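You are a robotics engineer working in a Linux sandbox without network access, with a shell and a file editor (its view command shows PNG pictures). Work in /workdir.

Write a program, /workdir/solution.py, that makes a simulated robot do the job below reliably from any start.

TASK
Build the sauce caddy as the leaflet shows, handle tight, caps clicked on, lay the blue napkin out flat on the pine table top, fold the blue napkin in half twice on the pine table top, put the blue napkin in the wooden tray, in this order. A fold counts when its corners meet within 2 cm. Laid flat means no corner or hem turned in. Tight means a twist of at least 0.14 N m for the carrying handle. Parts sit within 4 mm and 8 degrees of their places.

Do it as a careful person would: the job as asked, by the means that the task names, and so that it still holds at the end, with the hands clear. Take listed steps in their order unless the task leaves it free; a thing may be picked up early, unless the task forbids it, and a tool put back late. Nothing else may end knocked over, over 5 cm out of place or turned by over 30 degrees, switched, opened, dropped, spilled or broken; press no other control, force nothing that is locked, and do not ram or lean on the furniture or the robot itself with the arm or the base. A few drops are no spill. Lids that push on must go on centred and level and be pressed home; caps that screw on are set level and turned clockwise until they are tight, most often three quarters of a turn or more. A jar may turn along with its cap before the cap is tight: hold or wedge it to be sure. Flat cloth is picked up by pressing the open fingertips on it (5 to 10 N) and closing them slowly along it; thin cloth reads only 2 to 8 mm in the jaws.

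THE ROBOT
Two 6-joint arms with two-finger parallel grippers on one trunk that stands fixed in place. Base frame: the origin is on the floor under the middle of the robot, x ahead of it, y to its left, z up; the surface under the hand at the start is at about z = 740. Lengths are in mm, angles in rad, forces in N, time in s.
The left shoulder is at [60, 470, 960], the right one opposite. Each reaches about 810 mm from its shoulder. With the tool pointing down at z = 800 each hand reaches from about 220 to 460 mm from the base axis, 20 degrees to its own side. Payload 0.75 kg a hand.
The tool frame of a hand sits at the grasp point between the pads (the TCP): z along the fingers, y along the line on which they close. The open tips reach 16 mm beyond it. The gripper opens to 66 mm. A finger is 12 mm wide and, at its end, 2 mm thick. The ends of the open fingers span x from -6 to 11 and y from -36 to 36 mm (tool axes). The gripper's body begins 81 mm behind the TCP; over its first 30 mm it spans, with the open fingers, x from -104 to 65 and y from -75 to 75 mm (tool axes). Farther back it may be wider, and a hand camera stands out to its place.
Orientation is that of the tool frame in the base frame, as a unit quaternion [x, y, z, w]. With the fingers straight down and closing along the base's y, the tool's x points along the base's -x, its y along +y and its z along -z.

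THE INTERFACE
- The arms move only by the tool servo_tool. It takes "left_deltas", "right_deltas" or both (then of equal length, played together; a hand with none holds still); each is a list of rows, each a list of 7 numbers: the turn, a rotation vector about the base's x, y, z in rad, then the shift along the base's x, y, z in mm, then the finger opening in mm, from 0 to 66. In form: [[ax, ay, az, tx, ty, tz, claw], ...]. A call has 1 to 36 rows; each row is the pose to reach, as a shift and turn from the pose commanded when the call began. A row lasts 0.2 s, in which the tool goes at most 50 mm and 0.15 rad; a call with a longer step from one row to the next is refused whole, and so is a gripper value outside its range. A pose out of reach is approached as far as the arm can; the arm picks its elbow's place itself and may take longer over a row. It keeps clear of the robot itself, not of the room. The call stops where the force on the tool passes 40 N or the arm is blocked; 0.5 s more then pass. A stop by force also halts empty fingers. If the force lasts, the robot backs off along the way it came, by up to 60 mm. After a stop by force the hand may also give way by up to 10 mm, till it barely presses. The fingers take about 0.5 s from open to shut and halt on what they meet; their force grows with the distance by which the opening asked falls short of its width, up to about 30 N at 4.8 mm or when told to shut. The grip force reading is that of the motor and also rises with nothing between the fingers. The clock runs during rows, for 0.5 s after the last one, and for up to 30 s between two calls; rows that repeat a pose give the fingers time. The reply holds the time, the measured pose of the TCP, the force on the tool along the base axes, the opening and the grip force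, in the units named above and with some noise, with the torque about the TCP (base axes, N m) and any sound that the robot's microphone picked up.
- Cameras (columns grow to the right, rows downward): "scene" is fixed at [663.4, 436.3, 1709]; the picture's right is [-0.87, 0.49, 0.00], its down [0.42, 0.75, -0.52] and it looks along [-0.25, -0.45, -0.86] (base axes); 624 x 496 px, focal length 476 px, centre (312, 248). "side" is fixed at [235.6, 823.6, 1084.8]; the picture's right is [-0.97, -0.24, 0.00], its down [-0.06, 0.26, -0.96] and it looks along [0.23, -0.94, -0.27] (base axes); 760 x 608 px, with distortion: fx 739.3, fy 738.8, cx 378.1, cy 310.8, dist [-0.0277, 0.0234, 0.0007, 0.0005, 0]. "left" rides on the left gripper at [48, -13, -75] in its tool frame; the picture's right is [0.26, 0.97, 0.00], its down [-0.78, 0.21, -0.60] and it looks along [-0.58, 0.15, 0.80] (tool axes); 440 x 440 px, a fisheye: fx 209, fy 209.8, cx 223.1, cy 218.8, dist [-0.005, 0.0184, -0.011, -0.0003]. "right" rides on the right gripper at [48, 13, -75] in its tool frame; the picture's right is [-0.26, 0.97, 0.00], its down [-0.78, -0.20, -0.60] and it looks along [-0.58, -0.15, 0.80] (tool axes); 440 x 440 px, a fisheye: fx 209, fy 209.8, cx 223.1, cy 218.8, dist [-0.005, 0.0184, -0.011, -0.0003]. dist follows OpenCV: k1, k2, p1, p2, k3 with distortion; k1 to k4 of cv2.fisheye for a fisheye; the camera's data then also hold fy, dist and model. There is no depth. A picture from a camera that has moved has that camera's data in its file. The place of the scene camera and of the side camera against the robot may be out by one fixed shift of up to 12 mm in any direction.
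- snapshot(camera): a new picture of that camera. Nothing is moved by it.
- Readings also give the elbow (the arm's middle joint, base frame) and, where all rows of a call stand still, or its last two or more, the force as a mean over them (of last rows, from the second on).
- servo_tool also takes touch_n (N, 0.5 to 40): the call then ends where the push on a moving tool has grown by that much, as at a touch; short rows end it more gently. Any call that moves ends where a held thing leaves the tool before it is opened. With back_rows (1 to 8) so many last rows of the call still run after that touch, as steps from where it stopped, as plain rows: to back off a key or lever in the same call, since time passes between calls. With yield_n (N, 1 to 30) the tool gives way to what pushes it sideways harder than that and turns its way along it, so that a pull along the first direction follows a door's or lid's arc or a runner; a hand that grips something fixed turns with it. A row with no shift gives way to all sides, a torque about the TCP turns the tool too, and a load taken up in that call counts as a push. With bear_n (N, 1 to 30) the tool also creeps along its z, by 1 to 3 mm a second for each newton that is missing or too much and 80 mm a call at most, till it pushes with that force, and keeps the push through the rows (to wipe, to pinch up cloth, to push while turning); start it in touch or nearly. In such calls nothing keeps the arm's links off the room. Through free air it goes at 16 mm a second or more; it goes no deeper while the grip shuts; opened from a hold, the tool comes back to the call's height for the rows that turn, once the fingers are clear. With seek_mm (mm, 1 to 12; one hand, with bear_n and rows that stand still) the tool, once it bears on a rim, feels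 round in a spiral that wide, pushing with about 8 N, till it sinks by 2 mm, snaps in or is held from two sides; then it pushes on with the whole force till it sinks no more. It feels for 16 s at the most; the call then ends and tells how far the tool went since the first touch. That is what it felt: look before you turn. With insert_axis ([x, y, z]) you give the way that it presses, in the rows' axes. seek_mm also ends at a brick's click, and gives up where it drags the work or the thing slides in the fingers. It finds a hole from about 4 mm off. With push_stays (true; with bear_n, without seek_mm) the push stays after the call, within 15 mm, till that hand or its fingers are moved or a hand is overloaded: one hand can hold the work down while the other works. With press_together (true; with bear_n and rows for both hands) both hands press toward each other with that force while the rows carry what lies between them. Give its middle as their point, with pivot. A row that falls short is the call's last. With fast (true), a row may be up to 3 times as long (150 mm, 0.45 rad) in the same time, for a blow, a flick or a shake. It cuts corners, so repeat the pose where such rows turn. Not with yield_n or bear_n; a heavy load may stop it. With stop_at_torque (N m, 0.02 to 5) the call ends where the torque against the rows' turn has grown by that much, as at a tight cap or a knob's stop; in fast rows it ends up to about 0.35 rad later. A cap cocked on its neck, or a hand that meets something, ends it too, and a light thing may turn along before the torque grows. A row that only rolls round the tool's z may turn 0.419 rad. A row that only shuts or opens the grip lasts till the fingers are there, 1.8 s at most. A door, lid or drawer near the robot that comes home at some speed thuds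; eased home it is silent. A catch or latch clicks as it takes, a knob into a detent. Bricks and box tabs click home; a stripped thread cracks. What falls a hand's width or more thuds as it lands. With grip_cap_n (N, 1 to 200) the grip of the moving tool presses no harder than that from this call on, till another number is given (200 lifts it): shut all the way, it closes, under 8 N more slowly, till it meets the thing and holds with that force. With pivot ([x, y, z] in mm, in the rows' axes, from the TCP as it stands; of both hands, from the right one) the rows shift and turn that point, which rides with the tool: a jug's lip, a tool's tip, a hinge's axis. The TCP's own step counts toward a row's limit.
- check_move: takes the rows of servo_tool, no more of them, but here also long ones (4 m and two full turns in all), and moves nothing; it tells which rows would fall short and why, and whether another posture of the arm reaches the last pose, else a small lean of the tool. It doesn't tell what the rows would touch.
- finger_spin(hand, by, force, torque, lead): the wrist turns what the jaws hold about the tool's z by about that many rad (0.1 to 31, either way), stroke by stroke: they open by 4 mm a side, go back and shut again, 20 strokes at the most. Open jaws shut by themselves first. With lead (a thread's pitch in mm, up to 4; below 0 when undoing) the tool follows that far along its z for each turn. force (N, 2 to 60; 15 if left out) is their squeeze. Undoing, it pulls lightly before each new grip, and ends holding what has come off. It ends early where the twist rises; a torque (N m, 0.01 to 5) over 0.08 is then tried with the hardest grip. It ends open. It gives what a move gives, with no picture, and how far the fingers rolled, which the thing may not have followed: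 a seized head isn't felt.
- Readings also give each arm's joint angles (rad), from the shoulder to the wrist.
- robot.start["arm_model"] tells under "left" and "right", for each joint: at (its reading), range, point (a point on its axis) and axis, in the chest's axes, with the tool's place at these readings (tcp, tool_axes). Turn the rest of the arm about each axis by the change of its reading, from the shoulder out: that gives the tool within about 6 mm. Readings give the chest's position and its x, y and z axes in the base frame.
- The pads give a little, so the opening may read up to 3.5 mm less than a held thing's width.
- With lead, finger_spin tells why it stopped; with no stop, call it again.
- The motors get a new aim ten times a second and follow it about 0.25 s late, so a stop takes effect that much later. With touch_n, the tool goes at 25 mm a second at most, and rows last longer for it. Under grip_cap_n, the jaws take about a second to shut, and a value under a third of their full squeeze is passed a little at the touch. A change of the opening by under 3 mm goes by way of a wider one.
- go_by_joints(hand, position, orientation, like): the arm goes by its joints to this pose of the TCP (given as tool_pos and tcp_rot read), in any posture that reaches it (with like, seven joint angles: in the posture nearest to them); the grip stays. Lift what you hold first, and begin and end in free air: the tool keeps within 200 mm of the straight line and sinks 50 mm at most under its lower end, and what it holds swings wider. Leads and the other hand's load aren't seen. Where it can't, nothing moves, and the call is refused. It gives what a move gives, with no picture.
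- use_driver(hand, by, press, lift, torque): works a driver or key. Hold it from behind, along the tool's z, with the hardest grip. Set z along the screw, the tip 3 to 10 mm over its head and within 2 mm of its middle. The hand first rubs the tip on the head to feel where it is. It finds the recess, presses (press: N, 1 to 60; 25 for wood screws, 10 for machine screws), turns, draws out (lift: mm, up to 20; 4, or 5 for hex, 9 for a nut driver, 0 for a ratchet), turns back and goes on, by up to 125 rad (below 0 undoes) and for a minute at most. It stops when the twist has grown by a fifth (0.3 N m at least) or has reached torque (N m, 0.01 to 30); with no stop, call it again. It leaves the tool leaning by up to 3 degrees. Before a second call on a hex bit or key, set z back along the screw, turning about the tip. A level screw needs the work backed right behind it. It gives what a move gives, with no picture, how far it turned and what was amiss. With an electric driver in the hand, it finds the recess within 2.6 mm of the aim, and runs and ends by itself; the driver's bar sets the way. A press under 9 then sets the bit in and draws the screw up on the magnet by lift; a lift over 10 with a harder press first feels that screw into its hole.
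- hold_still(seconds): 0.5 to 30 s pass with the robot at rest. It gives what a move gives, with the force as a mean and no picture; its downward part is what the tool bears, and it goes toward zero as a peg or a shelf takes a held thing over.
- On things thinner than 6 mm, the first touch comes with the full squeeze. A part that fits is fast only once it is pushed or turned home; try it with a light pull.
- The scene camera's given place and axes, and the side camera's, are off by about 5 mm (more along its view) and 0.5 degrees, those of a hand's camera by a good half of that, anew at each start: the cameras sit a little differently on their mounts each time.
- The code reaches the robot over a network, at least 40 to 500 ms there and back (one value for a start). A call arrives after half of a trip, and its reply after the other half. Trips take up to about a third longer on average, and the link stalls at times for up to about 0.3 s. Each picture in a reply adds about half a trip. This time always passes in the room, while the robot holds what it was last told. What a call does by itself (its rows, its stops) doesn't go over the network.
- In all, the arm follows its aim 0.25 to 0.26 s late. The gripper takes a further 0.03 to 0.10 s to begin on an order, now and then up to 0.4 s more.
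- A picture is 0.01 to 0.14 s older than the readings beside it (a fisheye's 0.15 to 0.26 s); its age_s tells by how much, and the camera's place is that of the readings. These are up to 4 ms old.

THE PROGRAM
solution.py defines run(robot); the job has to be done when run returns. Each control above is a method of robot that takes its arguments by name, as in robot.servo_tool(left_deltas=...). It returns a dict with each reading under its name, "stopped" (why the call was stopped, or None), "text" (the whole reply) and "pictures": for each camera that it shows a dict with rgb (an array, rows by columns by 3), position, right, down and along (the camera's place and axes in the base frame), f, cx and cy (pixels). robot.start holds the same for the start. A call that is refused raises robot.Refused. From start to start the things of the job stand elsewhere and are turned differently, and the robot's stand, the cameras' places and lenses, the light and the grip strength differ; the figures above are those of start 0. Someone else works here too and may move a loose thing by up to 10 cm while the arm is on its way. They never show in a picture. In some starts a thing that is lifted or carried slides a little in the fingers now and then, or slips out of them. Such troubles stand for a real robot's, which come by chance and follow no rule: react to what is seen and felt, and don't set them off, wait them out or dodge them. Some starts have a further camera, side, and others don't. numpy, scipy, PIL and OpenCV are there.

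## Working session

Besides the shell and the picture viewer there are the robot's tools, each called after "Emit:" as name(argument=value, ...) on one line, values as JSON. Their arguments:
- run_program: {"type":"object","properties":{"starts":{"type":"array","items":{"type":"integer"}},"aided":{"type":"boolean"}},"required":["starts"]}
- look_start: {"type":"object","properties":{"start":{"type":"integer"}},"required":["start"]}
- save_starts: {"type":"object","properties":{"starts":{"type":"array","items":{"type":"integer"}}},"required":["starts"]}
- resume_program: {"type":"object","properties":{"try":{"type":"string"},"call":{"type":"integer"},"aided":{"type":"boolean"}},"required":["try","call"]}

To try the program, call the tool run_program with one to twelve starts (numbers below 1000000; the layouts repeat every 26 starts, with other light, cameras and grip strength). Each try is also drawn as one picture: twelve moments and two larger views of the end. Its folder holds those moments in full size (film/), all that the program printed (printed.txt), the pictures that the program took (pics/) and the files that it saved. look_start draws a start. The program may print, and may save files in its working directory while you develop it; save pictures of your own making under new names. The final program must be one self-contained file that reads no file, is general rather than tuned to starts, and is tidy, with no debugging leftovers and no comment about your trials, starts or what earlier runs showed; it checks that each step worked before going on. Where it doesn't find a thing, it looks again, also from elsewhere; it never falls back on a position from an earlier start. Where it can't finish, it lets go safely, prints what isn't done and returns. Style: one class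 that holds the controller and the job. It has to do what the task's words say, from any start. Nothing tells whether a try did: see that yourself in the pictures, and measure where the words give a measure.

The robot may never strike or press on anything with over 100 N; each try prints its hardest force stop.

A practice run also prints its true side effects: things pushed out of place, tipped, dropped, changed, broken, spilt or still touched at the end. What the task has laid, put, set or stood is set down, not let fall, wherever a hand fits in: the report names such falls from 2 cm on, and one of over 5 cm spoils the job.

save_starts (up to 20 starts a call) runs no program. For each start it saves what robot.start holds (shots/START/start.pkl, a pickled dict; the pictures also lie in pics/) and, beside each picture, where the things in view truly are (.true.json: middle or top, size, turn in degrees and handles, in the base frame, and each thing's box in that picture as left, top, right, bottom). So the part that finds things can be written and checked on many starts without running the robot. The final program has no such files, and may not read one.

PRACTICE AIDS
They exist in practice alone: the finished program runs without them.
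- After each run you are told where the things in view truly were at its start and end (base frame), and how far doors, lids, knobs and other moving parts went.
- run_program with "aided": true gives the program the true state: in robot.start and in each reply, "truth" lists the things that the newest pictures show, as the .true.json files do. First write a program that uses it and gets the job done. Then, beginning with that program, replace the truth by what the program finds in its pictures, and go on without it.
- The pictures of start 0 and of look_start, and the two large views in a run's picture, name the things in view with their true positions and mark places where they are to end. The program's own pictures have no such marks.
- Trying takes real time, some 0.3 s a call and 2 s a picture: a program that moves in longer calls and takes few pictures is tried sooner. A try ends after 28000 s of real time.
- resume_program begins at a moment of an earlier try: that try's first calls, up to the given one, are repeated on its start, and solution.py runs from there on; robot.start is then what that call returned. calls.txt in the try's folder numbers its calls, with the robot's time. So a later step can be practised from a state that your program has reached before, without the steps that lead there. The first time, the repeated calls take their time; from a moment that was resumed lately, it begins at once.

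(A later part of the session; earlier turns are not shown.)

```bash
cd /workdir; cat src/85_napkin.py
```

```text
    # ------------------------------------------------------------ handling cloth

    def fingertips(self, hand):
        pos, rot = self.tool(hand)
        return pos + rot @ FINGERTIP

    def upright(self, hand):
        """The tool's rotation, were it to point straight down."""
        return pointing(bearing(self.tool(hand)[1][:, 1]) - np.pi / 2)

    def leaning(self, hand, point, rot):
        """The tool's pose with its fingertips at a point, leaning out as far as reach demands."""
        axis, spare = unit(np.cross(point - SHOULDER[hand], UP)), .3 * ramp(point[2] - TABLE, 130, 250)
        for lean in np.arange(0, 1.65, .04):
            leant = turn(axis * lean) @ rot
            pose = point - leant @ FINGERTIP, leant
            q = self.joints_for(hand, pose)
            if q[1] < JOINT_HIGH[1] - .01 and q[2] > JOINT_LOW[2] + .15 + spare * ramp(q[4], .3, .8):
                break
        return pose

    def lead(self, ways, speed=.6, rest=1, **options):
        """Leads fingertips along ways of (point, rotation); tells whether all got there with cloth."""
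        tracks = {}
        for hand, way in ways.items():
            start = (self.fingertips(hand), self.tool(hand)[1])
            tracks[hand] = self.line(hand, [self.leaning(hand, *pose) for a, b in zip([start, *way], way)
                                            for pose in between(a, b, 3)])
        if self.apart(tracks) > 0:
            self.follow(tracks, speed, rest, **options)
        return self.holds(ways) and all(norm(self.fingertips(hand) - way[-1][0]) < 35
                                        for hand, way in ways.items())

    def lift(self, hands, height, speed=.6):
        return self.lead({hand: [(self.fingertips(hand) + UP * height, self.tool(hand)[1])]
                          for hand in hands}, speed)

    def holds(self, hands):
        return all(self.gap(hand) > .7 and self.arms[hand].gap == 0 for hand in hands)

    def look_past_arms(self, name):
        """A view in which the arms and the caddy are masked."""
        view = self.isolate(self.look(name), self.things['table'])
        for hand in set(HANDS) - {name}:
            centres, radii = self.arm_spheres(hand, [self.joints(hand)])
            sizes = (radii + 12) * view.focal[0] / norm(centres[0] - view.pos)
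            for pixel, size in zip(np.clip(project(view, centres[0]), -2000, 2000), sizes):
                for mask in (view.free, view.real):
                    cv2.circle(mask, pixel.astype(int).tolist(), int(size) + 1, 0, -1)
        return view

    def view_napkin(self):
        """The napkin's outline, as the fixed camera and both hands see it from above."""
        for _ in range(4):
            poses, near = {}, self.napkin
            for hand in HANDS:
                place = np.array([np.clip(near[0], 340, 400), near[1] + 230 * SIDE[hand], TABLE + 240])
                poses[hand] = self.leaning(hand, place, pointing(-1.4 * SIDE[hand], .55))
                self.arms[hand].gap = OPEN
            self.swing_to(poses, rest=2)
            views = [self.look_past_arms(name) for name in ('scene', *HANDS)]
            outline = cloth_outline(views, at_height(near, TABLE + 2), 300, 450, 2)
            self.recheck(views, self.things['tray'])
            self.draw('view', views, outline)
            if outline is None:
                views = self.overview() + self.sweep()
                outline = cloth_outline(views, self.things['table'].pos + UP * 2, 350, 700, 5)
            if outline is not None:
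                self.napkin = outline.mean(0)
                if norm(self.napkin - near) < 130 and len(views) == 3:
                    return outline
        raise RuntimeError('the napkin is not to be found')

    def pinch_options(self, hand, spot, turning):
        """Costs and poses for setting the fingertips on a spot and turning afterward, the best first."""
        if distance_to(self.things['tray'], spot.pos) < spot.width / 2 + 12:
            return []
        poses, penalties = [], []
        for step, tilt in product(range(24), (0, .15, .3, .5, .7, .9, -.15, -.3, -.5, -.7, -.9)):
            heading = bearing(spot.across) + np.pi / 2 + step * np.pi / 12
            pos, rot = pinch_pose(spot.pos, pointing(heading, tilt))
            poses.append((pos, rot))
            q = self.joints_for(hand, (pos, rot))
            penalties.append(spot.strict * abs(wrap(step * np.pi / 12, np.pi)) + 1.5 * abs(tilt)
                             + 5 * ramp(abs(q[5]), 1.6, 2.6) + 3 * ramp(q[1], 1.16, 1.2)
                             + 9 * ramp(abs(wrap(heading + turning + .8 * SIDE[hand])), 2, 2.5)
                             + 5 * ramp(pos[0] - rot[0, 2] * HAND_LENGTH, 260, 220))
        cost = self.awkwardness(hand, poses, OPEN, HOVER) + penalties
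        return [(cost[i], poses[i]) for i in np.argsort(cost)[:25] if np.isfinite(cost[i])]

    def pinch_poses(self, spots):
        """The cost of getting at these spots, one for each hand named, and the poses for it."""
        best, turning = (np.inf, None), 0.
        if len(spots) == 2 and spots['left'].width > 1:
            turning = np.pi / 2 - bearing(spots['left'].pos - spots['right'].pos)
        for choice in product(*[self.pinch_options(hand, spot, turning) for hand, spot in spots.items()]):
            cost, poses = sum(c[0] for c in choice), dict(zip(spots, (c[1] for c in choice)))
            if cost < best[0]:
                room = self.apart({hand: [self.joints_for(hand, pose)] for hand, pose in poses.items()})
                cost += 3 * np.exp(-room / 25) if room > 20 else np.inf
            if cost < best[0]:
                best = (cost, poses)
        return best

    def share_out(self, *spots):
        """The cost of getting at one spot or two, and which hand is to take which."""
        choices = [dict(zip(hands, spots)) for hands in permutations(HANDS)]
        costs = [self.pinch_poses(choice)[0] for choice in choices]
        return min(costs), choices[np.argmin(costs)]

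    def hover(self, spots):
        """Brings the hands to just above their spots; tells whether they can get there."""
        _, poses = self.pinch_poses(spots)
        if poses is None:
            return False
        for hand in set(HANDS) - set(spots):
            self.park(hand)
        for hand, spot in spots.items():
            self.arms[hand].gap = spot.width
            spot.rot = turn(np.cross(spot.across, UP) * spot.dip) @ poses[hand][1]
        self.swing_to({hand: self.overhead(hand, pose, TABLE + 130) for hand, pose in poses.items()})
        self.follow({hand: self.line(hand, [raised(pose, 45)]) for hand, pose in poses.items()}, .6, rest=2)
        return all(norm(self.tool(hand)[0] - raised(pose, 45)[0]) < 25 for hand, pose in poses.items())

    def aim(self, spots):
        """Corrects the spots by what each hand sees from just above; tells whether the cloth is there."""
        for hand, spot in spots.items():
            middle = at_height(spot.tip + spot.inward * 15, TABLE + 3)
            outline = cloth_outline([self.look_past_arms(hand)], middle, 36, 36, 1)
            if outline is None:
                return False
            depths = outline @ spot.inward
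            cap = outline[depths < depths.min() + 14].mean(0)
            shift = at_height(cap - spot.inward * (cap @ spot.inward - depths.min() + 1) - spot.tip, 0)
            self.say('AIM', hand, shift.round(1), round(shift @ spot.inward, 1), 'dip', round(spot.rot[2, 1] * np.sign(spot.rot[:, 1] @ spot.across), 2), spot.width, spot.depth)
            if norm(shift) > 30:
                return False
            spot.pos, spot.tip = spot.pos + shift, spot.tip + shift
        return True

    def touch_down(self, spots, force):
        for hand, spot in spots.items():
            self.settle(hand, raised(pinch_pose(spot.pos, spot.rot), 8), 2.)
        self.stay(spots, 6, bear_n=force, insert_axis=[0, 0, -1])

    def pinch(self, spots):
        """Presses the fingertips on the cloth, level, shuts them along it and lifts a little."""
        bearing_down = dict(bear_n=P['force'](), insert_axis=[0, 0, -1])
        self.say('FORCE', bearing_down['bear_n'])
        self.touch_down(spots, bearing_down['bear_n'])
        for _ in range(2):
            closing = {hand: self.tool(hand)[1][:, 1] for hand in spots}
            self.send({hand: [(np.zeros(3), turn(np.cross(UP, y) * (y[2] - spots[hand].rot[2, 1])))] * 3
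                       for hand, y in closing.items()}, **bearing_down)
        self.say('LANDED', {hand: (self.fingertips(hand) - spot.pos).round(1) for hand, spot in spots.items()})
        self.slide_fingers(spots, 0., {hand: spot.anchor for hand, spot in spots.items()}, **bearing_down)
        return self.lift(spots, 15, .3)

    def take(self, spots):
        """Pinches the cloth up; a hand that misses it tries again at another slant."""
        if not self.hover(spots):
            return False
        for slant in (.05, -.1, .14, 0):
            if not self.aim(spots):
                return False
            self.pinch(spots)
            spots = {hand: spot for hand, spot in spots.items() if not self.holds([hand])}
            if not spots:
                return True
            for hand, spot in spots.items():
                self.arms[hand].gap = spot.width
                spot.rot = turn(np.cross(spot.across, UP) * slant) @ spot.rot
            self.lead({hand: [(at_height(spot.pos, TABLE + 45), spot.rot)] for hand, spot in spots.items()}, rest=3)
        return False

    def release(self, hands, anchors=None):
        self.slide_fingers(hands, 30., anchors)
        self.lift(hands, 100, .4)

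    def give_up_hold(self):
        """Lowers whatever cloth a hand still holds onto the table, and lets go of it."""
        holding = [hand for hand in HANDS if self.holds([hand])]
        if len(holding) == 1 and self.fingertips(*holding)[2] > TABLE + 110:
            self.trail(*holding)
        if holding:
            self.lead({hand: [(at_height(self.fingertips(hand), TABLE + 15), self.tool(hand)[1])]
                       for hand in holding})
            self.slide_fingers(holding, 40.)
        for hand in HANDS:
            if self.fingertips(hand)[2] < TABLE + 80:
                self.lift([hand], 100)

    # ------------------------------------------------------------ laying the napkin flat

    def choose_bench(self):
        """The middle of a free patch of table, within reach of both hands, to spread the napkin on."""
        table, tray, leaflet = (self.things[name] for name in ('table', 'tray', 'leaflet'))
        places = grid((420, 0, TABLE), 30, 300, 5)
        patches = places[:, None] + grid(np.zeros(3), NAPKIN / 2, NAPKIN / 2, 30)
        room = np.minimum(room_among([table, leaflet], patches) - 20, room_among([leaflet, tray], patches) - 35)
        wish = (400, min(0, table.pos[1] + 130), TABLE)
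        return places[(norm(places - wish) - 10 * np.minimum(room.min(1), 0)).argmin()]

    def trail(self, hand):
        """Lets the cloth hang from one hand, and draws it out along the table."""
        def way(*stations):
            return {hand: [(np.array([390, first + (last - first) * share, TABLE + z]), pointing(-1.3 * SIDE[hand]))
                           for share, z in stations]}

        first = np.clip(self.bench[1] + (-170 if hand == 'left' else 230), -200, 200)
        last = np.clip(first + 410 * SIDE[hand], self.bench[1] - 140, self.things['caddy'].pos[1] - 210)
        return (self.lift([hand], 150, 1.) and self.lead(way((0, 400)), 1., rest=4)
                and self.lead(way((.4, 290), (.95, 30), (1, 8))))

    def hang_out(self):
        """Raises the cloth with both hands and brings them side by side, leaning apart as need be."""
        chord = self.fingertips('left') - self.fingertips('right')
        start = (self.fingertips('right') + chord / 2, rot_z(bearing(chord) - np.pi / 2))
        end, ways = (self.bench + UP * 335, np.eye(3)), {}
        for lean in (.2, .4, .6, .8):
            holds = {hand: (np.array([0, SIDE[hand] * norm(chord) / 2, 0]),
                            rot_x(-lean * SIDE[hand]) @ start[1].T @ self.upright(hand)) for hand in HANDS}
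            if self.apart({hand: [self.joints_for(hand, self.leaning(hand, *compose(raised(end, -300), hold)))]
                           for hand, hold in holds.items()}) > 25:
                break
        for hand, hold in holds.items():
            now = compose(invert(start), (self.fingertips(hand), self.tool(hand)[1]))
            ways[hand] = list(map(compose, between(start, end, 4), between(now, hold, 4)))
        return self.lead(ways) and {hand: hold[1] for hand, hold in holds.items()}

    def spread(self, sense):
        """Lets the cloth hang taut between both hands; lays it out toward the robot, or away at -1."""
        def span():
            return norm(self.fingertips('left') - self.fingertips('right'))

        def ways(*stations):
            return {hand: [(np.array([x, self.bench[1] + SIDE[hand] * span() / 2, TABLE + z]), rot)
                           for x, z in stations] for hand, rot in rots.items()}

        rots = self.lift(HANDS, 120) and self.hang_out()
        if not rots:
            return False
        for hand in HANDS * 2:
            before = span()
            self.stay([hand], 14, bear_n=3, insert_axis=[0, SIDE[hand], 0])
            if span() < before + 12 or not self.holds(HANDS):
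                break
        self.hang('taut')
        depth = np.interp(span(), (180, 255, 380), (310, 280, 210))
        first, last = np.clip(self.bench[0] + sense * 230, 200, 640), self.bench[0] - sense * 132
        return (self.lead(ways((first, depth + 25)), rest=4)
                and self.lead(ways(*[(first + (last - first) * share, z)
                                     for share, z in ((.06, depth), (.86, 20), (1, 6))])))

    def take_by_hem(self, outline, crease, least):
        """Spreads the cloth by the ends of what looks most like a hem; tells whether that was done."""
        for pair in likely_hems(outline, crease)[:4]:
            cost, spots = self.share_out(*[corner_spot(*ends) for ends in permutations(pair.ends)])
            self.say('PAIR', round(pair.score, 2), [c.pos[:2].round().tolist() for c in pair.ends], cost)
            if pair.score > least and cost < 16:
                chord = spots['left'].pos - spots['right'].pos
                beyond = (outline.mean(0) - spots['right'].pos) @ np.cross(chord, UP) > 0
                return self.take(spots) and self.spread(1 if beyond else -1)
        return None

    def take_by_tip(self, outline):
        """Trails the cloth by a corner that sticks far out."""
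        for corner in sorted(corners_of(outline), key=lambda c: 30 * c.angle - norm(c.pos - outline.mean(0))):
            cost, spots = self.share_out(corner_spot(corner))
            if cost < 8:
                return self.take(spots) and self.trail(*spots)
        raise RuntimeError('no hand can get at the napkin')

    def lay_flat(self):
        """Takes the napkin up and lays it out anew until it lies flat; gives its corners."""
        crease, before = None, 0.
        for attempt in range(18):
            outline = self.view_napkin()
            self.bench = self.choose_bench()
            self.say('FLAW', flaw(outline, FLAT, FLAT), sides_of(quadrangle(outline)).round())
            if flaw(outline, FLAT, FLAT) < 13 and norm((self.napkin - self.bench) * (1.7, 1, 0)) < 60:
                return quadrangle(outline)
            share = area(outline) / NAPKIN ** 2
            stuck = crease is not None and share < min(.5, 1.05 * before)
            done = None if stuck else self.take_by_hem(outline, crease, .3 if attempt else 1.5)
            crease = self.fingertips('left')[0] if done else None
            if done is None:
                done = self.take_by_tip(outline)
            if done:
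                self.napkin = self.bench
                self.release([hand for hand in HANDS if self.holds([hand])])
            self.give_up_hold()
            before = share
        raise RuntimeError('the napkin would not lie flat')

    # ------------------------------------------------------------ folding and putting away

    def measure_corner(self, views, corner):
        return self.measure(views, corner, [0, 0, .04, 15, 15, 0], reaches=(22, 14, 8, 5))

    def fold(self, corners, nips):
        """Lays the far corners on the near ones."""
        def ways(*stations):
            return {hand: [(start + (inside(targets[hand], *spots[hand].pin) - start) * share + UP * z, rots[hand])
                           for share, z in stations] for hand, start in starts.items()}

        spots = {hand: fold_spot(corner_of(corners, FAR, LEFT * SIDE[hand]), *nips[hand]) for hand in HANDS}
        targets = {hand: corner_of(corners, -FAR, LEFT * SIDE[hand]) for hand in HANDS}
        if not self.take(spots):
            return False
        self.hang('held')
        starts = {hand: at_height(self.fingertips(hand), TABLE) for hand in HANDS}
        rots = {hand: self.tool(hand)[1] for hand in HANDS}
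        if not self.lead(ways((.2, 50), (.4, 88), (.55, 100), (.7, 90)), .4, rest=2):
            return False
        views = [self.look_past_arms(name) for name in ('scene', *HANDS)]
        self.hang('mid')
        for target in targets.values():
            self.measure_corner(views, target)
        if not (self.lead(ways((.87, 58), (.98, 28), (1, P['z'] + 4)), .35) and self.lead(ways((1, P['z'])), .3)):
            return False
        self.hang('down')
        for hand in HANDS:
            self.arms[hand].gap = P['open']
        self.stay(HANDS, 4)
        self.lift(HANDS, 100, .4)
        self.hang('off')
        self.napkin = corners.mean(0) - FAR * NAPKIN / 4
        return True

    def swivel(self, corners):
        """Slides the napkin round by a quarter turn under the fingertips."""
        spots = {hand: press_spot(inside(corner_of(corners, -FAR * SIDE[hand], LEFT * SIDE[hand]), 25, 25))
                 for hand in HANDS}
        if not self.hover(spots):
            return
        self.touch_down(spots, 3)
        start = (corners.mean(0), corner_of(corners, FAR, LEFT).rot)
        way = between(start, (at_height(self.bench, start[0][2]), rot_z(np.pi / 2)), 4)
        self.lead({hand: [compose(pose, compose(invert(start), (self.fingertips(hand), self.upright(hand))))
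                          for pose in way] for hand in HANDS}, .4, bear_n=3, insert_axis=[0, 0, -1])
        self.hang('swivelled')
        self.lift(HANDS, 80)
        self.napkin = self.bench

    def draw_into_tray(self, corners):
        """Takes the folded napkin by its back and draws it, low, over the tray's rim."""
        hand, tray, back = 'right', self.things['tray'], corner_of(corners, FAR, LEFT)
        self.find_tray()
        spots = {hand: nip_spot(inside(back, 0, HALVED / 2), -back.rot[:, 0], -back.rot[:, 0], P['lip'] / 2 - 2, P['lip'] + 16)}
        if not (self.hover(spots) and self.pinch(spots)):
            return False
        self.hang('held')
        start, rot = at_height(self.fingertips(hand), TABLE), back.rot.T @ self.upright(hand)
        entry = least_turned(tray.rot, rot_z(bearing(tray.pos - start)))
        rim = tray.pos - entry[:, 0] * 70
        curve = CubicHermiteSpline((0, 1), (start, rim), norm(rim - start) * np.array([back.rot, entry]) @ FAR)
        way = [(curve(t) + UP * 45, rot_z(bearing(curve(t, 1))) @ rot) for t in np.linspace(0, 1, 9)[1:]]
        if not self.lead({hand: way}, .4):
            return False
        self.hang('rim')
        way = [(tray.pos + entry @ (x, 0, z), entry @ rot) for x, z in ((0, 45), (55, 30), (65, 14))]
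        if not self.lead({hand: way}, .3):
            return False
        self.release([hand], {hand: -entry[:, 0]})
        self.hang('laid')
        self.napkin = tray.pos
        return True

    def find_tray(self):
        """Measures the tray anew; gives the views of it."""
        tray = self.things['tray']
        for _ in range(3):
            if tray.pos is None:
                self.locate(tray)
            close = self.look_at(tray.pos, grid(tray.pos + UP * 270, 120, 120, 60))
            views = [self.look_past_arms('scene')] + close
            if self.recheck(views, tray):
                return views
            tray.pos = None
        raise RuntimeError('the tray is not to be found')

    def fold_across(self, corners):
        return self.fold(corners, P['n1'])

    def fold_along(self, corners):
        if np.ptp(corners[:, 1]) > np.ptp(corners[:, 0]):
            self.swivel(corners)
            corners = quadrangle(self.view_napkin())
        return self.fold(corners, P['n2'])

    def view_in_tray(self):
        """The napkin's outline if it lies wholly in the tray, else None."""
        view, tray = self.find_tray()[-1], self.things['tray']
        outline = cloth_outline([view], tray.pos + UP * 10, 250, 250, 2)
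        self.draw('tray', [view], outline)
        if outline is None or abs((outline - tray.pos) @ tray.rot).max() > BOX['tray'][0] - 4:
            return None
        return outline

    def put_napkin_away(self):
        """Goes from step to step as each is seen to have worked, and back if the napkin is upset."""
        steps = [(self.fold_across, FLAT), (self.fold_along, HALVED), (self.draw_into_tray, HALVED)]
        self.heap = np.zeros((0, 3))
        for _ in range(5):
            self.steps_done = 1
            corners, size = self.lay_flat(), (FLAT, FLAT)
            self.steps_done = 2
            for _ in range(8):
                step, length = steps[self.steps_done - 2]
                self.say('STEP', step.__name__)
                step(corners)
                self.give_up_hold()
                stowed = self.view_in_tray() if step == self.draw_into_tray else None
                outline = self.view_napkin() if stowed is None else stowed
                corners = quadrangle(outline)
                self.say('FLAW', flaw(outline, HALVED, length), sides_of(corners).round())
                if flaw(outline, HALVED, length) < 40 and (step != self.draw_into_tray or stowed is not None):
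                    self.steps_done, size = self.steps_done + 1, (HALVED, length)
                elif flaw(outline, *size) > 13:
                    break
                if self.steps_done == len(STEPS):
                    return
        raise RuntimeError('the napkin would not stay neatly folded')

    # ------------------------------------------------------------ the job

    def free_hands(self):
        """Sets down whatever the hands hold, and takes them out of the way."""
        for hand, arm in self.arms.items():
            if arm.load is not None and arm.load.kind == 'caddy':
                self.lower(hand, at_height(arm.load.pos, TABLE))
                self.let_go(hand)
            elif arm.load is not None:
                spots = self.free_spots(arm.load)
                self.set_down(hand, spots[(norm(spots - arm.load.pos) + norm(spots - SHOULDER[hand]).clip(450)).argmin()])
        self.give_up_hold()
        for hand in HANDS:
            self.park(hand)

    def attempt(self, step, *arguments):
        """Tells whether a step could be done; if not, says why and frees the hands."""
        try:
            step(*arguments)
            return True
        except (RuntimeError, self.robot.Refused) as trouble:
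            print(f'Trouble: {trouble}.')
        if step != self.free_hands:
            self.attempt(self.free_hands)
        return False

    def run(self):
        if self.attempt(self.survey) and self.attempt(self.build_caddy):
            self.say('BUILT')
            self.steps_done = 1
            for step in (self.free_hands, self.put_napkin_away, self.free_hands):
                self.attempt(step)
        print('Not done: ' + '; '.join(STEPS[self.steps_done:]) if STEPS[self.steps_done:] else 'All done.')
```

```bash
cd /workdir; cat src/10_geometry.py src/30_room.py src/50_motion.py src/99_run.py
```

```text
"""Builds the sauce caddy, then spreads the napkin, folds it twice and lays it in the tray.

Lengths are in mm and angles in rad. A pose is a position and a rotation matrix in the base
frame. The arms and cameras are calibrated against the things on the table at the start, and
every thing is looked at again just before and after it is handled.
"""
from itertools import permutations, product
from types import SimpleNamespace as Record

import cv2
import numpy as np
from scipy.interpolate import CubicHermiteSpline
from scipy.ndimage import gaussian_filter1d, minimum_filter1d
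from scipy.spatial import KDTree
from scipy.spatial.transform import Rotation

FAR, LEFT, UP = np.eye(3)
TABLE = 740.
GAMMA = 1.9

STEPS = ('build the sauce caddy', 'lay the napkin flat', 'fold it in half', 'fold it in half again',
         'put it in the tray')

# The robot.
HANDS = ('left', 'right')
SIDE = {'left': 1, 'right': -1}
OTHER = {'left': 'right', 'right': 'left'}
SHOULDER = {hand: np.array([60., 470. * SIDE[hand], 960.]) for hand in HANDS}
UPPER_ARM, CRANK, FOREARM, HAND_LENGTH = 305.94, 0.1974, 300., 199.7
JOINT_LOW = np.array([-2.9, -1.7, 0.52, -2.9, -1.7, -2.9])
JOINT_HIGH = np.array([2.9, 1.205, 2.9, 2.9, 2.08, 2.9])
STAND = np.array([130., 860.])  # The x and z of the upper front edge of what the arms stand on.
OPEN, HOVER = 66., 55.
FINGERTIP = np.array([3.7, 0., 16.])
TILTS = np.array([0, .15, .3, .45, .6, .7, .8, .9, 1., 1.2, 1.45, -.15, -.3, -.5])
# The inner and outer edge of the shut finger on the tool's +y side: (outward along y, tip, root).
FINGER_EDGES = [(-1, (-2.7, .15, 12), (-19.7, 5, -35)), (1, (9.35, 2.85, 12), (14.7, 14.65, -15))]
# The left hand's first views: its place, the spot it points at, its heading. The right mirrors it.
SURVEY = [(330, 540, 1090, 430, 440, -.3), (500, 600, 1040, 520, 420, -1.4),
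          (540, 340, 1020, 530, 290, -2.2), (390, 380, 980, 400, 240, -.4),
          (320, 230, 1110, 450, 170, -.2), (400, 50, 1050, 500, -20, -.5),
          (410, 100, 990, 450, 190, 1.), (470, 310, 1010, 620, 300, 0.)]

# The things. Round ones are given by their outline, as (radius, height) from the foot up.
PROFILE = {
    'bottle': [(20.5, 0), (22.5, 2), (22.5, 72), (12, 83), (12, 93.5), (10.5, 95)],
    'cap': [(15.6, 0), (15.8, 14), (5, 15), (2.3, 32)],
    'salt': [(20.5, 0), (22.5, 2), (22.5, 69), (17, 74.5), (8, 76)],
    'handle': [(12, 0), (12, 12), (6, 13), (6, 114), (10, 114), (15, 120), (15, 136), (10, 142)],
}
CYLINDERS = {'bottle': [(22.5, 0, 78), (12, 78, 95)], 'cap': [(16, 0, 14), (5, 14, 32)],
             'salt': [(22.5, 0, 76)], 'handle': [(12, 0, 12), (6, 12, 114), (15, 114, 142)]}
# Where each part is gripped: the height on it, that point's place in the tool frame, the width there.
GRASP = {'bottle': (90., (3, 0, 11), 24.), 'cap': (8., (3, 0, 11), 32.),
         'salt': (62., (3, 0, 9), 45.), 'handle': (128., (0, 0, 4), 30.)}
# The tilts at which fallen parts come to rest, and where they are gripped then.
FALLS = {'bottle': [1.571], 'cap': [1.571, 2.2], 'salt': [1.571], 'handle': [1.546]}
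FALLEN_GRASP = {'bottle': (58., (3, 0, 6), 45.), 'cap': (8., (3, 0, 9), 32.),
                'salt': (56., (3, 0, 6), 45.), 'handle': (75., (3, 0, 7), 12.)}
CAP_TILTS = (-.6, .85)  # The tool's tilts at which it can set a cap on the table.
BOX = {'caddy': (68., 68., 28.), 'tray': (110., 110., 22.), 'table': (350., 700., 0.)}
WELL_OFFSET, WELL_RADIUS, WELL_FLOOR = 36., 23.4, 8.
CAP_SEAT = 84.
NAPKIN, FLAT, HALVED = 300., 289., 145.
LEAFLET_HALF, LEAFLET_LEAN, LEAFLET_HEIGHT, LEAFLET_DEPTH = 210., 152., 265., 193.
SAUCES = ('green', 'yellow', 'red')
# The leaflet's plan, seen from above with the caddy's brass plate toward -y.
WELL_OF = {'red': (-1, 1), 'yellow': (1, 1), 'green': (-1, -1), 'white': (1, -1)}


# ---------------------------------------------------------------- geometry

def rot_x(angle):
    c, s = np.cos(angle), np.sin(angle)
    return np.array([[1., 0, 0], [0, c, -s], [0, s, c]])


def rot_y(angle):
    c, s = np.cos(angle), np.sin(angle)
    return np.array([[c, 0, s], [0, 1., 0], [-s, 0, c]])


def rot_z(angle):
    c, s = np.cos(angle), np.sin(angle)
    return np.array([[c, -s, 0], [s, c, 0], [0, 0, 1.]])


def turn(vector):
    return cv2.Rodrigues(np.array(vector, float))[0]


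def turn_vector(rot):
    return Rotation.from_matrix(rot).as_rotvec()


def norm(v):
    return np.linalg.norm(v, axis=-1)


def unit(v):
    return v / (norm(v)[..., None] + 1e-9)


def bearing(v):
    return np.arctan2(v[1], v[0])


def wrap(angle, period=2 * np.pi):
    return (angle + period / 2) % period - period / 2


def least_turned(rot, former):
    """Of the four rotations in which a square looks the same, the nearest to the former one."""
    return rot_z(wrap(bearing((rot @ former.T)[:, 0]), np.pi / 2)) @ former


def at_height(point, z):
    return np.array([point[0], point[1], z], float)


def compose(a, b):
    return a[0] + a[1] @ b[0], a[1] @ b[1]


def invert(pose):
    return -pose[0] @ pose[1], pose[1].T


def ring(radius, z, count):
    angle = np.arange(count) * 2 * np.pi / count
    return np.c_[radius * np.cos(angle), radius * np.sin(angle), np.full(count, float(z))]


def grid(centre, half_x, half_y, step):
    x, y = np.meshgrid(np.arange(-half_x, half_x + .1, step), np.arange(-half_y, half_y + .1, step))
    return np.c_[x.ravel(), y.ravel(), np.zeros(x.size)] + centre


def pointing(heading, tilt=0., spin=0.):
    """A tool that points down, tilted toward the heading, then spun about its own z."""
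    return rot_z(heading) @ rot_y(np.pi - tilt) @ rot_z(spin)


def aimed(direction, heading):
    """A tool that points along the direction, with its camera looking toward the heading."""
    z = unit(direction)
    y = unit(np.cross(rot_z(heading)[:, 0], z))
    return np.c_[np.cross(y, z), y, z]


def arm_frames(hand, q):
    """Elbow, wrist and tool rotation at the joint angles q."""
    sign = -SIDE[hand]
    upper = rot_z(sign * q[0]) @ rot_y(q[1] + CRANK)
    fore = upper @ rot_y(q[2] - CRANK)
    elbow = SHOULDER[hand] + upper[:, 2] * UPPER_ARM
    rot = fore @ rot_z(sign * q[3]) @ rot_y(q[4]) @ rot_z(sign * q[5])
    return elbow, elbow + fore[:, 2] * FOREARM, rot


def forward(hand, q):
    _, wrist, rot = arm_frames(hand, q)
    return wrist + rot[:, 2] * HAND_LENGTH, rot


def inverse(hand, pos, rot, roll=0.):
    """Joint angles for a pose, the forearm's nearest to roll; beyond reach, the stretched arm's."""
    sign = -SIDE[hand]
    wrist = pos - rot[:, 2] * HAND_LENGTH - SHOULDER[hand]
    span = norm(wrist)
    heading, pitch = bearing(wrist), np.arccos(wrist[2] / span)
    excess = UPPER_ARM ** 2 - FOREARM ** 2
    upper = pitch - np.arccos(min(1., (span ** 2 + excess) / (2 * UPPER_ARM * span)))
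    fore = pitch + np.arccos(np.clip((span ** 2 - excess) / (2 * FOREARM * span), -1, 1))
    m = (rot_z(heading) @ rot_y(fore)).T @ rot
    bend = 1 if np.cos(sign * np.arctan2(m[1, 2], m[0, 2]) - roll) > 0 else -1
    return np.array([sign * heading, upper - CRANK, fore - upper + CRANK,
                     sign * bearing(bend * m[:, 2]), bend * np.arccos(np.clip(m[2, 2], -1, 1)),
                     sign * np.arctan2(bend * m[2, 1], -bend * m[2, 0])])


def within_limits(q):
    return ((q > JOINT_LOW) & (q < JOINT_HIGH)).all(-1)


def between(a, b, count):
    """Evenly spaced poses after a, up to b."""
    swing = turn_vector(b[1] @ a[1].T)
    return [(a[0] + (b[0] - a[0]) * t, turn(swing * t) @ a[1])
            for t in np.arange(1, count + 1) / count]


# ---------------------------------------------------------------- room to move

def hand_spheres(hand, gap):
    """Spheres (x, y, z, radius) that cover the gripper, in the tool frame."""
    spheres = [(-12, 0, -112, 34), (-75, 0, -116, 28), (-97, 0, -116, 28), (0, 0, -150, 42),
               (0, 0, -200, 45), (53, -13 * SIDE[hand], -84, 17), (20, 0, -92, 16)]
    spheres += [(x, y * half, -90, 19) for x, half in ((0, 62), (-22, 40)) for y in np.linspace(-1, 1, 7)]
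    for z, y, radius, xs in ((12, 1, 4, (0, 7)), (0, 4.5, 5, (-3, 3, 8)), (-14, 8.5, 7, (-6, 8)),
                             (-29, 14, 11, (-9, 12)), (-48, 17, 13, (-13, 16)), (-66, 17, 13, (-14, 14))):
        spheres += [(x, side * (gap / 2 + y), z, radius) for x in xs for side in (-1, 1)]
    return np.array(spheres, float)


def thing_spheres(thing):
    if thing.kind == 'caddy':
        return np.c_[grid(UP * 22, 50, 50, 25), np.full(25, 22)]
    return np.array([(0, 0, z, radius) for radius, low, high in CYLINDERS[thing.kind]
                     for z in np.linspace(low + radius, max(low + radius, high - radius / 2), 4)])


def block_distance(excess):
    return norm(np.maximum(excess, 0)) + np.minimum(excess.max(-1), 0)


def distance_to(thing, points):
    local = (points - thing.pos) @ thing.rot
    x, y, z = np.moveaxis(local, -1, 0)
    if thing.kind == 'table':
        return BOX['table'][0] - x
    if thing.kind == 'leaflet':
        face = (z * LEAFLET_LEAN - x * LEAFLET_HEIGHT) / np.hypot(LEAFLET_LEAN, LEAFLET_HEIGHT)
        depth = np.max([face, x - LEAFLET_DEPTH, z - LEAFLET_HEIGHT], 0)
        return block_distance(np.stack([depth, abs(y) - LEAFLET_HALF], -1)) - 8
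    if thing.kind == 'tray':
        half, _, top = BOX['tray']
        return block_distance(np.stack([abs(np.maximum(abs(x), abs(y)) - half + 3) - 3, z - top], -1))
    if thing.kind == 'caddy':
        return block_distance(abs(local) - BOX['caddy'])
    return np.min([block_distance(np.stack([np.hypot(x, y) - radius, np.maximum(low - z, z - high)], -1))
                   for radius, low, high in CYLINDERS[thing.kind]], 0)


def room_among(things, points):
    """How far places on the table are from its edges and from the things."""
    return np.min([(BOX['table'] - abs(points - thing.pos))[..., :2].min(-1) - 10 if thing.kind == 'table'
                   else distance_to(thing, points + UP * 10) for thing in things if thing.pos is not None], 0)


def hull_points(thing):
    if thing.kind in BOX:
        local = np.vstack([grid(UP * z, 1, 1, .5) for z in (0, 1)]) * BOX[thing.kind]
    else:
        local = np.vstack([ring(radius, z, 12) for radius, z in PROFILE[thing.kind]])
    return local @ thing.rot.T + thing.pos


def raised(pose, height):
    return pose[0] + UP * height, pose[1]


def pinch_pose(point, rot):
    """The tool's pose with its fingertips on the table."""
    return at_height(point, TABLE + 5 * abs(rot[2, 0])) - rot @ FINGERTIP, rot


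def grasp_of(thing):
    return (FALLEN_GRASP if thing.fall else GRASP)[thing.kind]


def grasp_on(thing, pose, heading, tilt):
    """The tool's pose for gripping a round thing that has this pose."""
    height, between_pads, _ = grasp_of(thing)
    rot = pointing(heading, tilt)
    return compose(pose, (UP * height - rot @ between_pads, rot))


class Job:
    """Controls the robot and does the job. A step that can't be done raises RuntimeError."""

    def __init__(self, robot):
        self.robot = robot
        self.reading = dict(robot.start)
        self.snaps = self.steps_done = 0
        self.things = {}
        self.heap = np.zeros((0, 3))
        self.bench = self.napkin = None
        self.cameras = {}
        self.arms = {}
        for name, picture in robot.start['pictures'].items():
            camera = self.cameras[name] = Record(pine=None, mount=self.camera_pose(picture))
            if name in HANDS:
                camera.mount = compose(invert(self.read_pose(name)), camera.mount)
                camera.error = unknown([.006] * 3 + [3, 3, 6])
                self.arms[name] = Record(
                    error=unknown([.025, .02, .02, .06, .04, .05, 5, 5, 5]), gap=OPEN, load=None,
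                    play=np.radians([.08, .5, .4, .15, .25, .1]), slack=np.zeros(6))
            else:
                camera.error = unknown([.009] * 3 + [8, 8, 12])

    # ------------------------------------------------------------ moving

    def call(self, control, **arguments):
        reply = getattr(self.robot, control)(**arguments)
        self.reading.update(reply)
        self.snaps += any(line.startswith('heard') and 'snap' in line for line in reply['text'].split('\n'))
        self.follow_up()
        return reply

    def read_pose(self, hand):
        return (np.array(self.reading[hand + '_tool_pos'], float),
                Rotation.from_quat(self.reading[hand + '_tcp_rot']).as_matrix())

    def gap(self, hand):
        return self.reading[hand + '_finger_gap']

    def joints(self, hand):
        return inverse(hand, *self.read_pose(hand), self.reading[hand + '_joint angles'][4])

    def joints_for(self, hand, pose, roll=0.):
        error = self.arms[hand].error.value
        return inverse(hand, pose[0] - error[6:], pose[1], roll) - error[:6]

    def tool(self, hand, joints=None):
        """Where the tool truly is, now or at these joint readings."""
        error = self.arms[hand].error.value
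        pos, rot = forward(hand, (self.joints(hand) if joints is None else joints) + error[:6])
        return pos + error[6:], rot

    def send(self, steps, **options):
        """Plays (shift, turn) steps, counted from the present command, in calls of legal size."""
        still = (np.zeros(3), np.eye(3))
        rows = {hand: [still] for hand in steps}
        for row in zip(*steps.values()):
            count = 1 + int(max(max(norm(pos - done[-1][0]) / 49.5,
                                    norm(turn_vector(rot @ done[-1][1].T)) / .148)
                                for (pos, rot), done in zip(row, rows.values())))
            for step, done in zip(row, rows.values()):
                done += between(done[-1], step, count)
        for first in range(0, max(map(len, rows.values())) - 1, 36):
            reply = self.call('servo_tool', **options, **{
                hand + '_deltas': [np.r_[turn_vector(rot @ done[first][1].T), pos - done[first][0],
                                         self.arms[hand].gap].tolist()
                                   for pos, rot in done[first + 1:first + 37]]
                for hand, done in rows.items()})
            if reply['stopped'] or 'out of reach' in reply['text']:
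                return {**reply, 'stopped': reply['stopped'] or 'out of reach'}
        return reply

    def stay(self, hands, rows, **options):
        return self.send({hand: [(np.zeros(3), np.eye(3))] * rows for hand in hands}, **options)

    def grip(self, hand, gap, **options):
        self.arms[hand].gap = gap
        return self.stay([hand], 4, **options)

    def slide_fingers(self, hands, gap, anchors=None, **options):
        """Opens or shuts the fingers slowly; the finger that lies toward a hand's anchor stays put."""
        for _ in range(4):
            count = int(max(abs(gap - self.gap(hand)) for hand in hands) / 4) + 2
            rows = {}
            for hand in hands:
                gaps = np.clip([*np.linspace(self.gap(hand), gap, count)[1:], gap, gap], 0, OPEN)
                shifts = np.outer((self.gap(hand) - gaps) / 2, anchors[hand] if anchors else np.zeros(3))
                rows[hand + '_deltas'] = np.c_[0 * shifts, shifts, gaps].tolist()
                self.arms[hand].gap = gap
            reply = self.call('servo_tool', **rows, **options)
            if not reply['stopped'] and all(abs(self.gap(hand) - gap) < 10 for hand in hands):
                break

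    def follow(self, tracks, speed=1., rest=0, **options):
        """Moves along tracks of joint angles, leading each joint by the lag its friction causes."""
        poses = [[forward(hand, q) for q in track] for hand, track in tracks.items()]
        lengths = np.max([[max(norm(b[0] - a[0]) / 36, norm(turn_vector(b[1] @ a[1].T)) / .11)
                           for a, b in zip(way, way[1:])] for way in poses], 0)
        marks = np.r_[0, np.cumsum(lengths + 1e-6)]
        time = np.linspace(0, 1, int(marks[-1] / speed) + 3)[1:]
        eased = marks[-1] * (time - .1 * np.sin(2 * np.pi * time) - .025 * np.sin(4 * np.pi * time))
        steps, before = {}, {}
        for hand, track in tracks.items():
            arm, start = self.arms[hand], self.read_pose(hand)
            before[hand], last, steps[hand] = arm.slack, track[0], []
            for q in np.transpose([np.interp(eased, marks, joint) for joint in np.transpose(track)]):
                arm.slack = np.clip(arm.slack + (q - last) / .0015, -1, 1)
                pos, rot = forward(hand, q + (arm.slack - before[hand]) * arm.play)
                steps[hand].append((pos - start[0], rot @ start[1].T))
                last = q
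            steps[hand] += steps[hand][-1:] * rest
        reply = self.send(steps, **options)
        if not (reply['stopped'] or options) and marks[-1] < 5:
            for hand, track in tracks.items():
                arm = self.arms[hand]
                reversal = (arm.slack - before[hand]) * (abs(track[-1] - track[0]) > .02)
                short = np.clip(track[-1] - self.joints(hand), -.012, .012)
                arm.play = np.clip(arm.play + .07 * reversal * short, 0, .022)
        return reply

    def line(self, hand, poses, start=None):
        """The track that leads straight from pose to pose."""
        track = [self.joints(hand) if start is None else start]
        for a, b in zip([self.tool(hand, track[0]), *poses], poses):
            for pose in between(a, b, 12):
                track.append(self.joints_for(hand, pose, track[-1][3]))
        return track

    def swing(self, hand, pose):
        """The track on which all joints turn evenly to a pose."""
        return list(np.linspace(self.joints(hand), self.joints_for(hand, pose), 25))

    def move(self, hand, *poses, **options):
        return self.follow({hand: self.line(hand, poses)}, **options)

    def settle(self, hand, pose, tolerance=1.5, tries=4):
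        """Moves to a pose, and on until the soft arm has really got there."""
        for _ in range(tries):
            pos, rot = self.tool(hand)
            if (norm((pose[0] - pos) * (1, 1, .4)) < tolerance
                    and norm(turn_vector(pose[1] @ rot.T)) < .015 * tolerance):
                return True
            if self.move(hand, pose, speed=.5, rest=1)['stopped']:
                break
        return False

    def empty_hands(self):
        return [hand for hand in HANDS if self.arms[hand].gap > 0]

    def rest_pose(self, hand):
        return np.array([290., 600. * SIDE[hand], 1060.]), pointing(.3 * SIDE[hand])


def run(robot):
    Job(robot).run()
```

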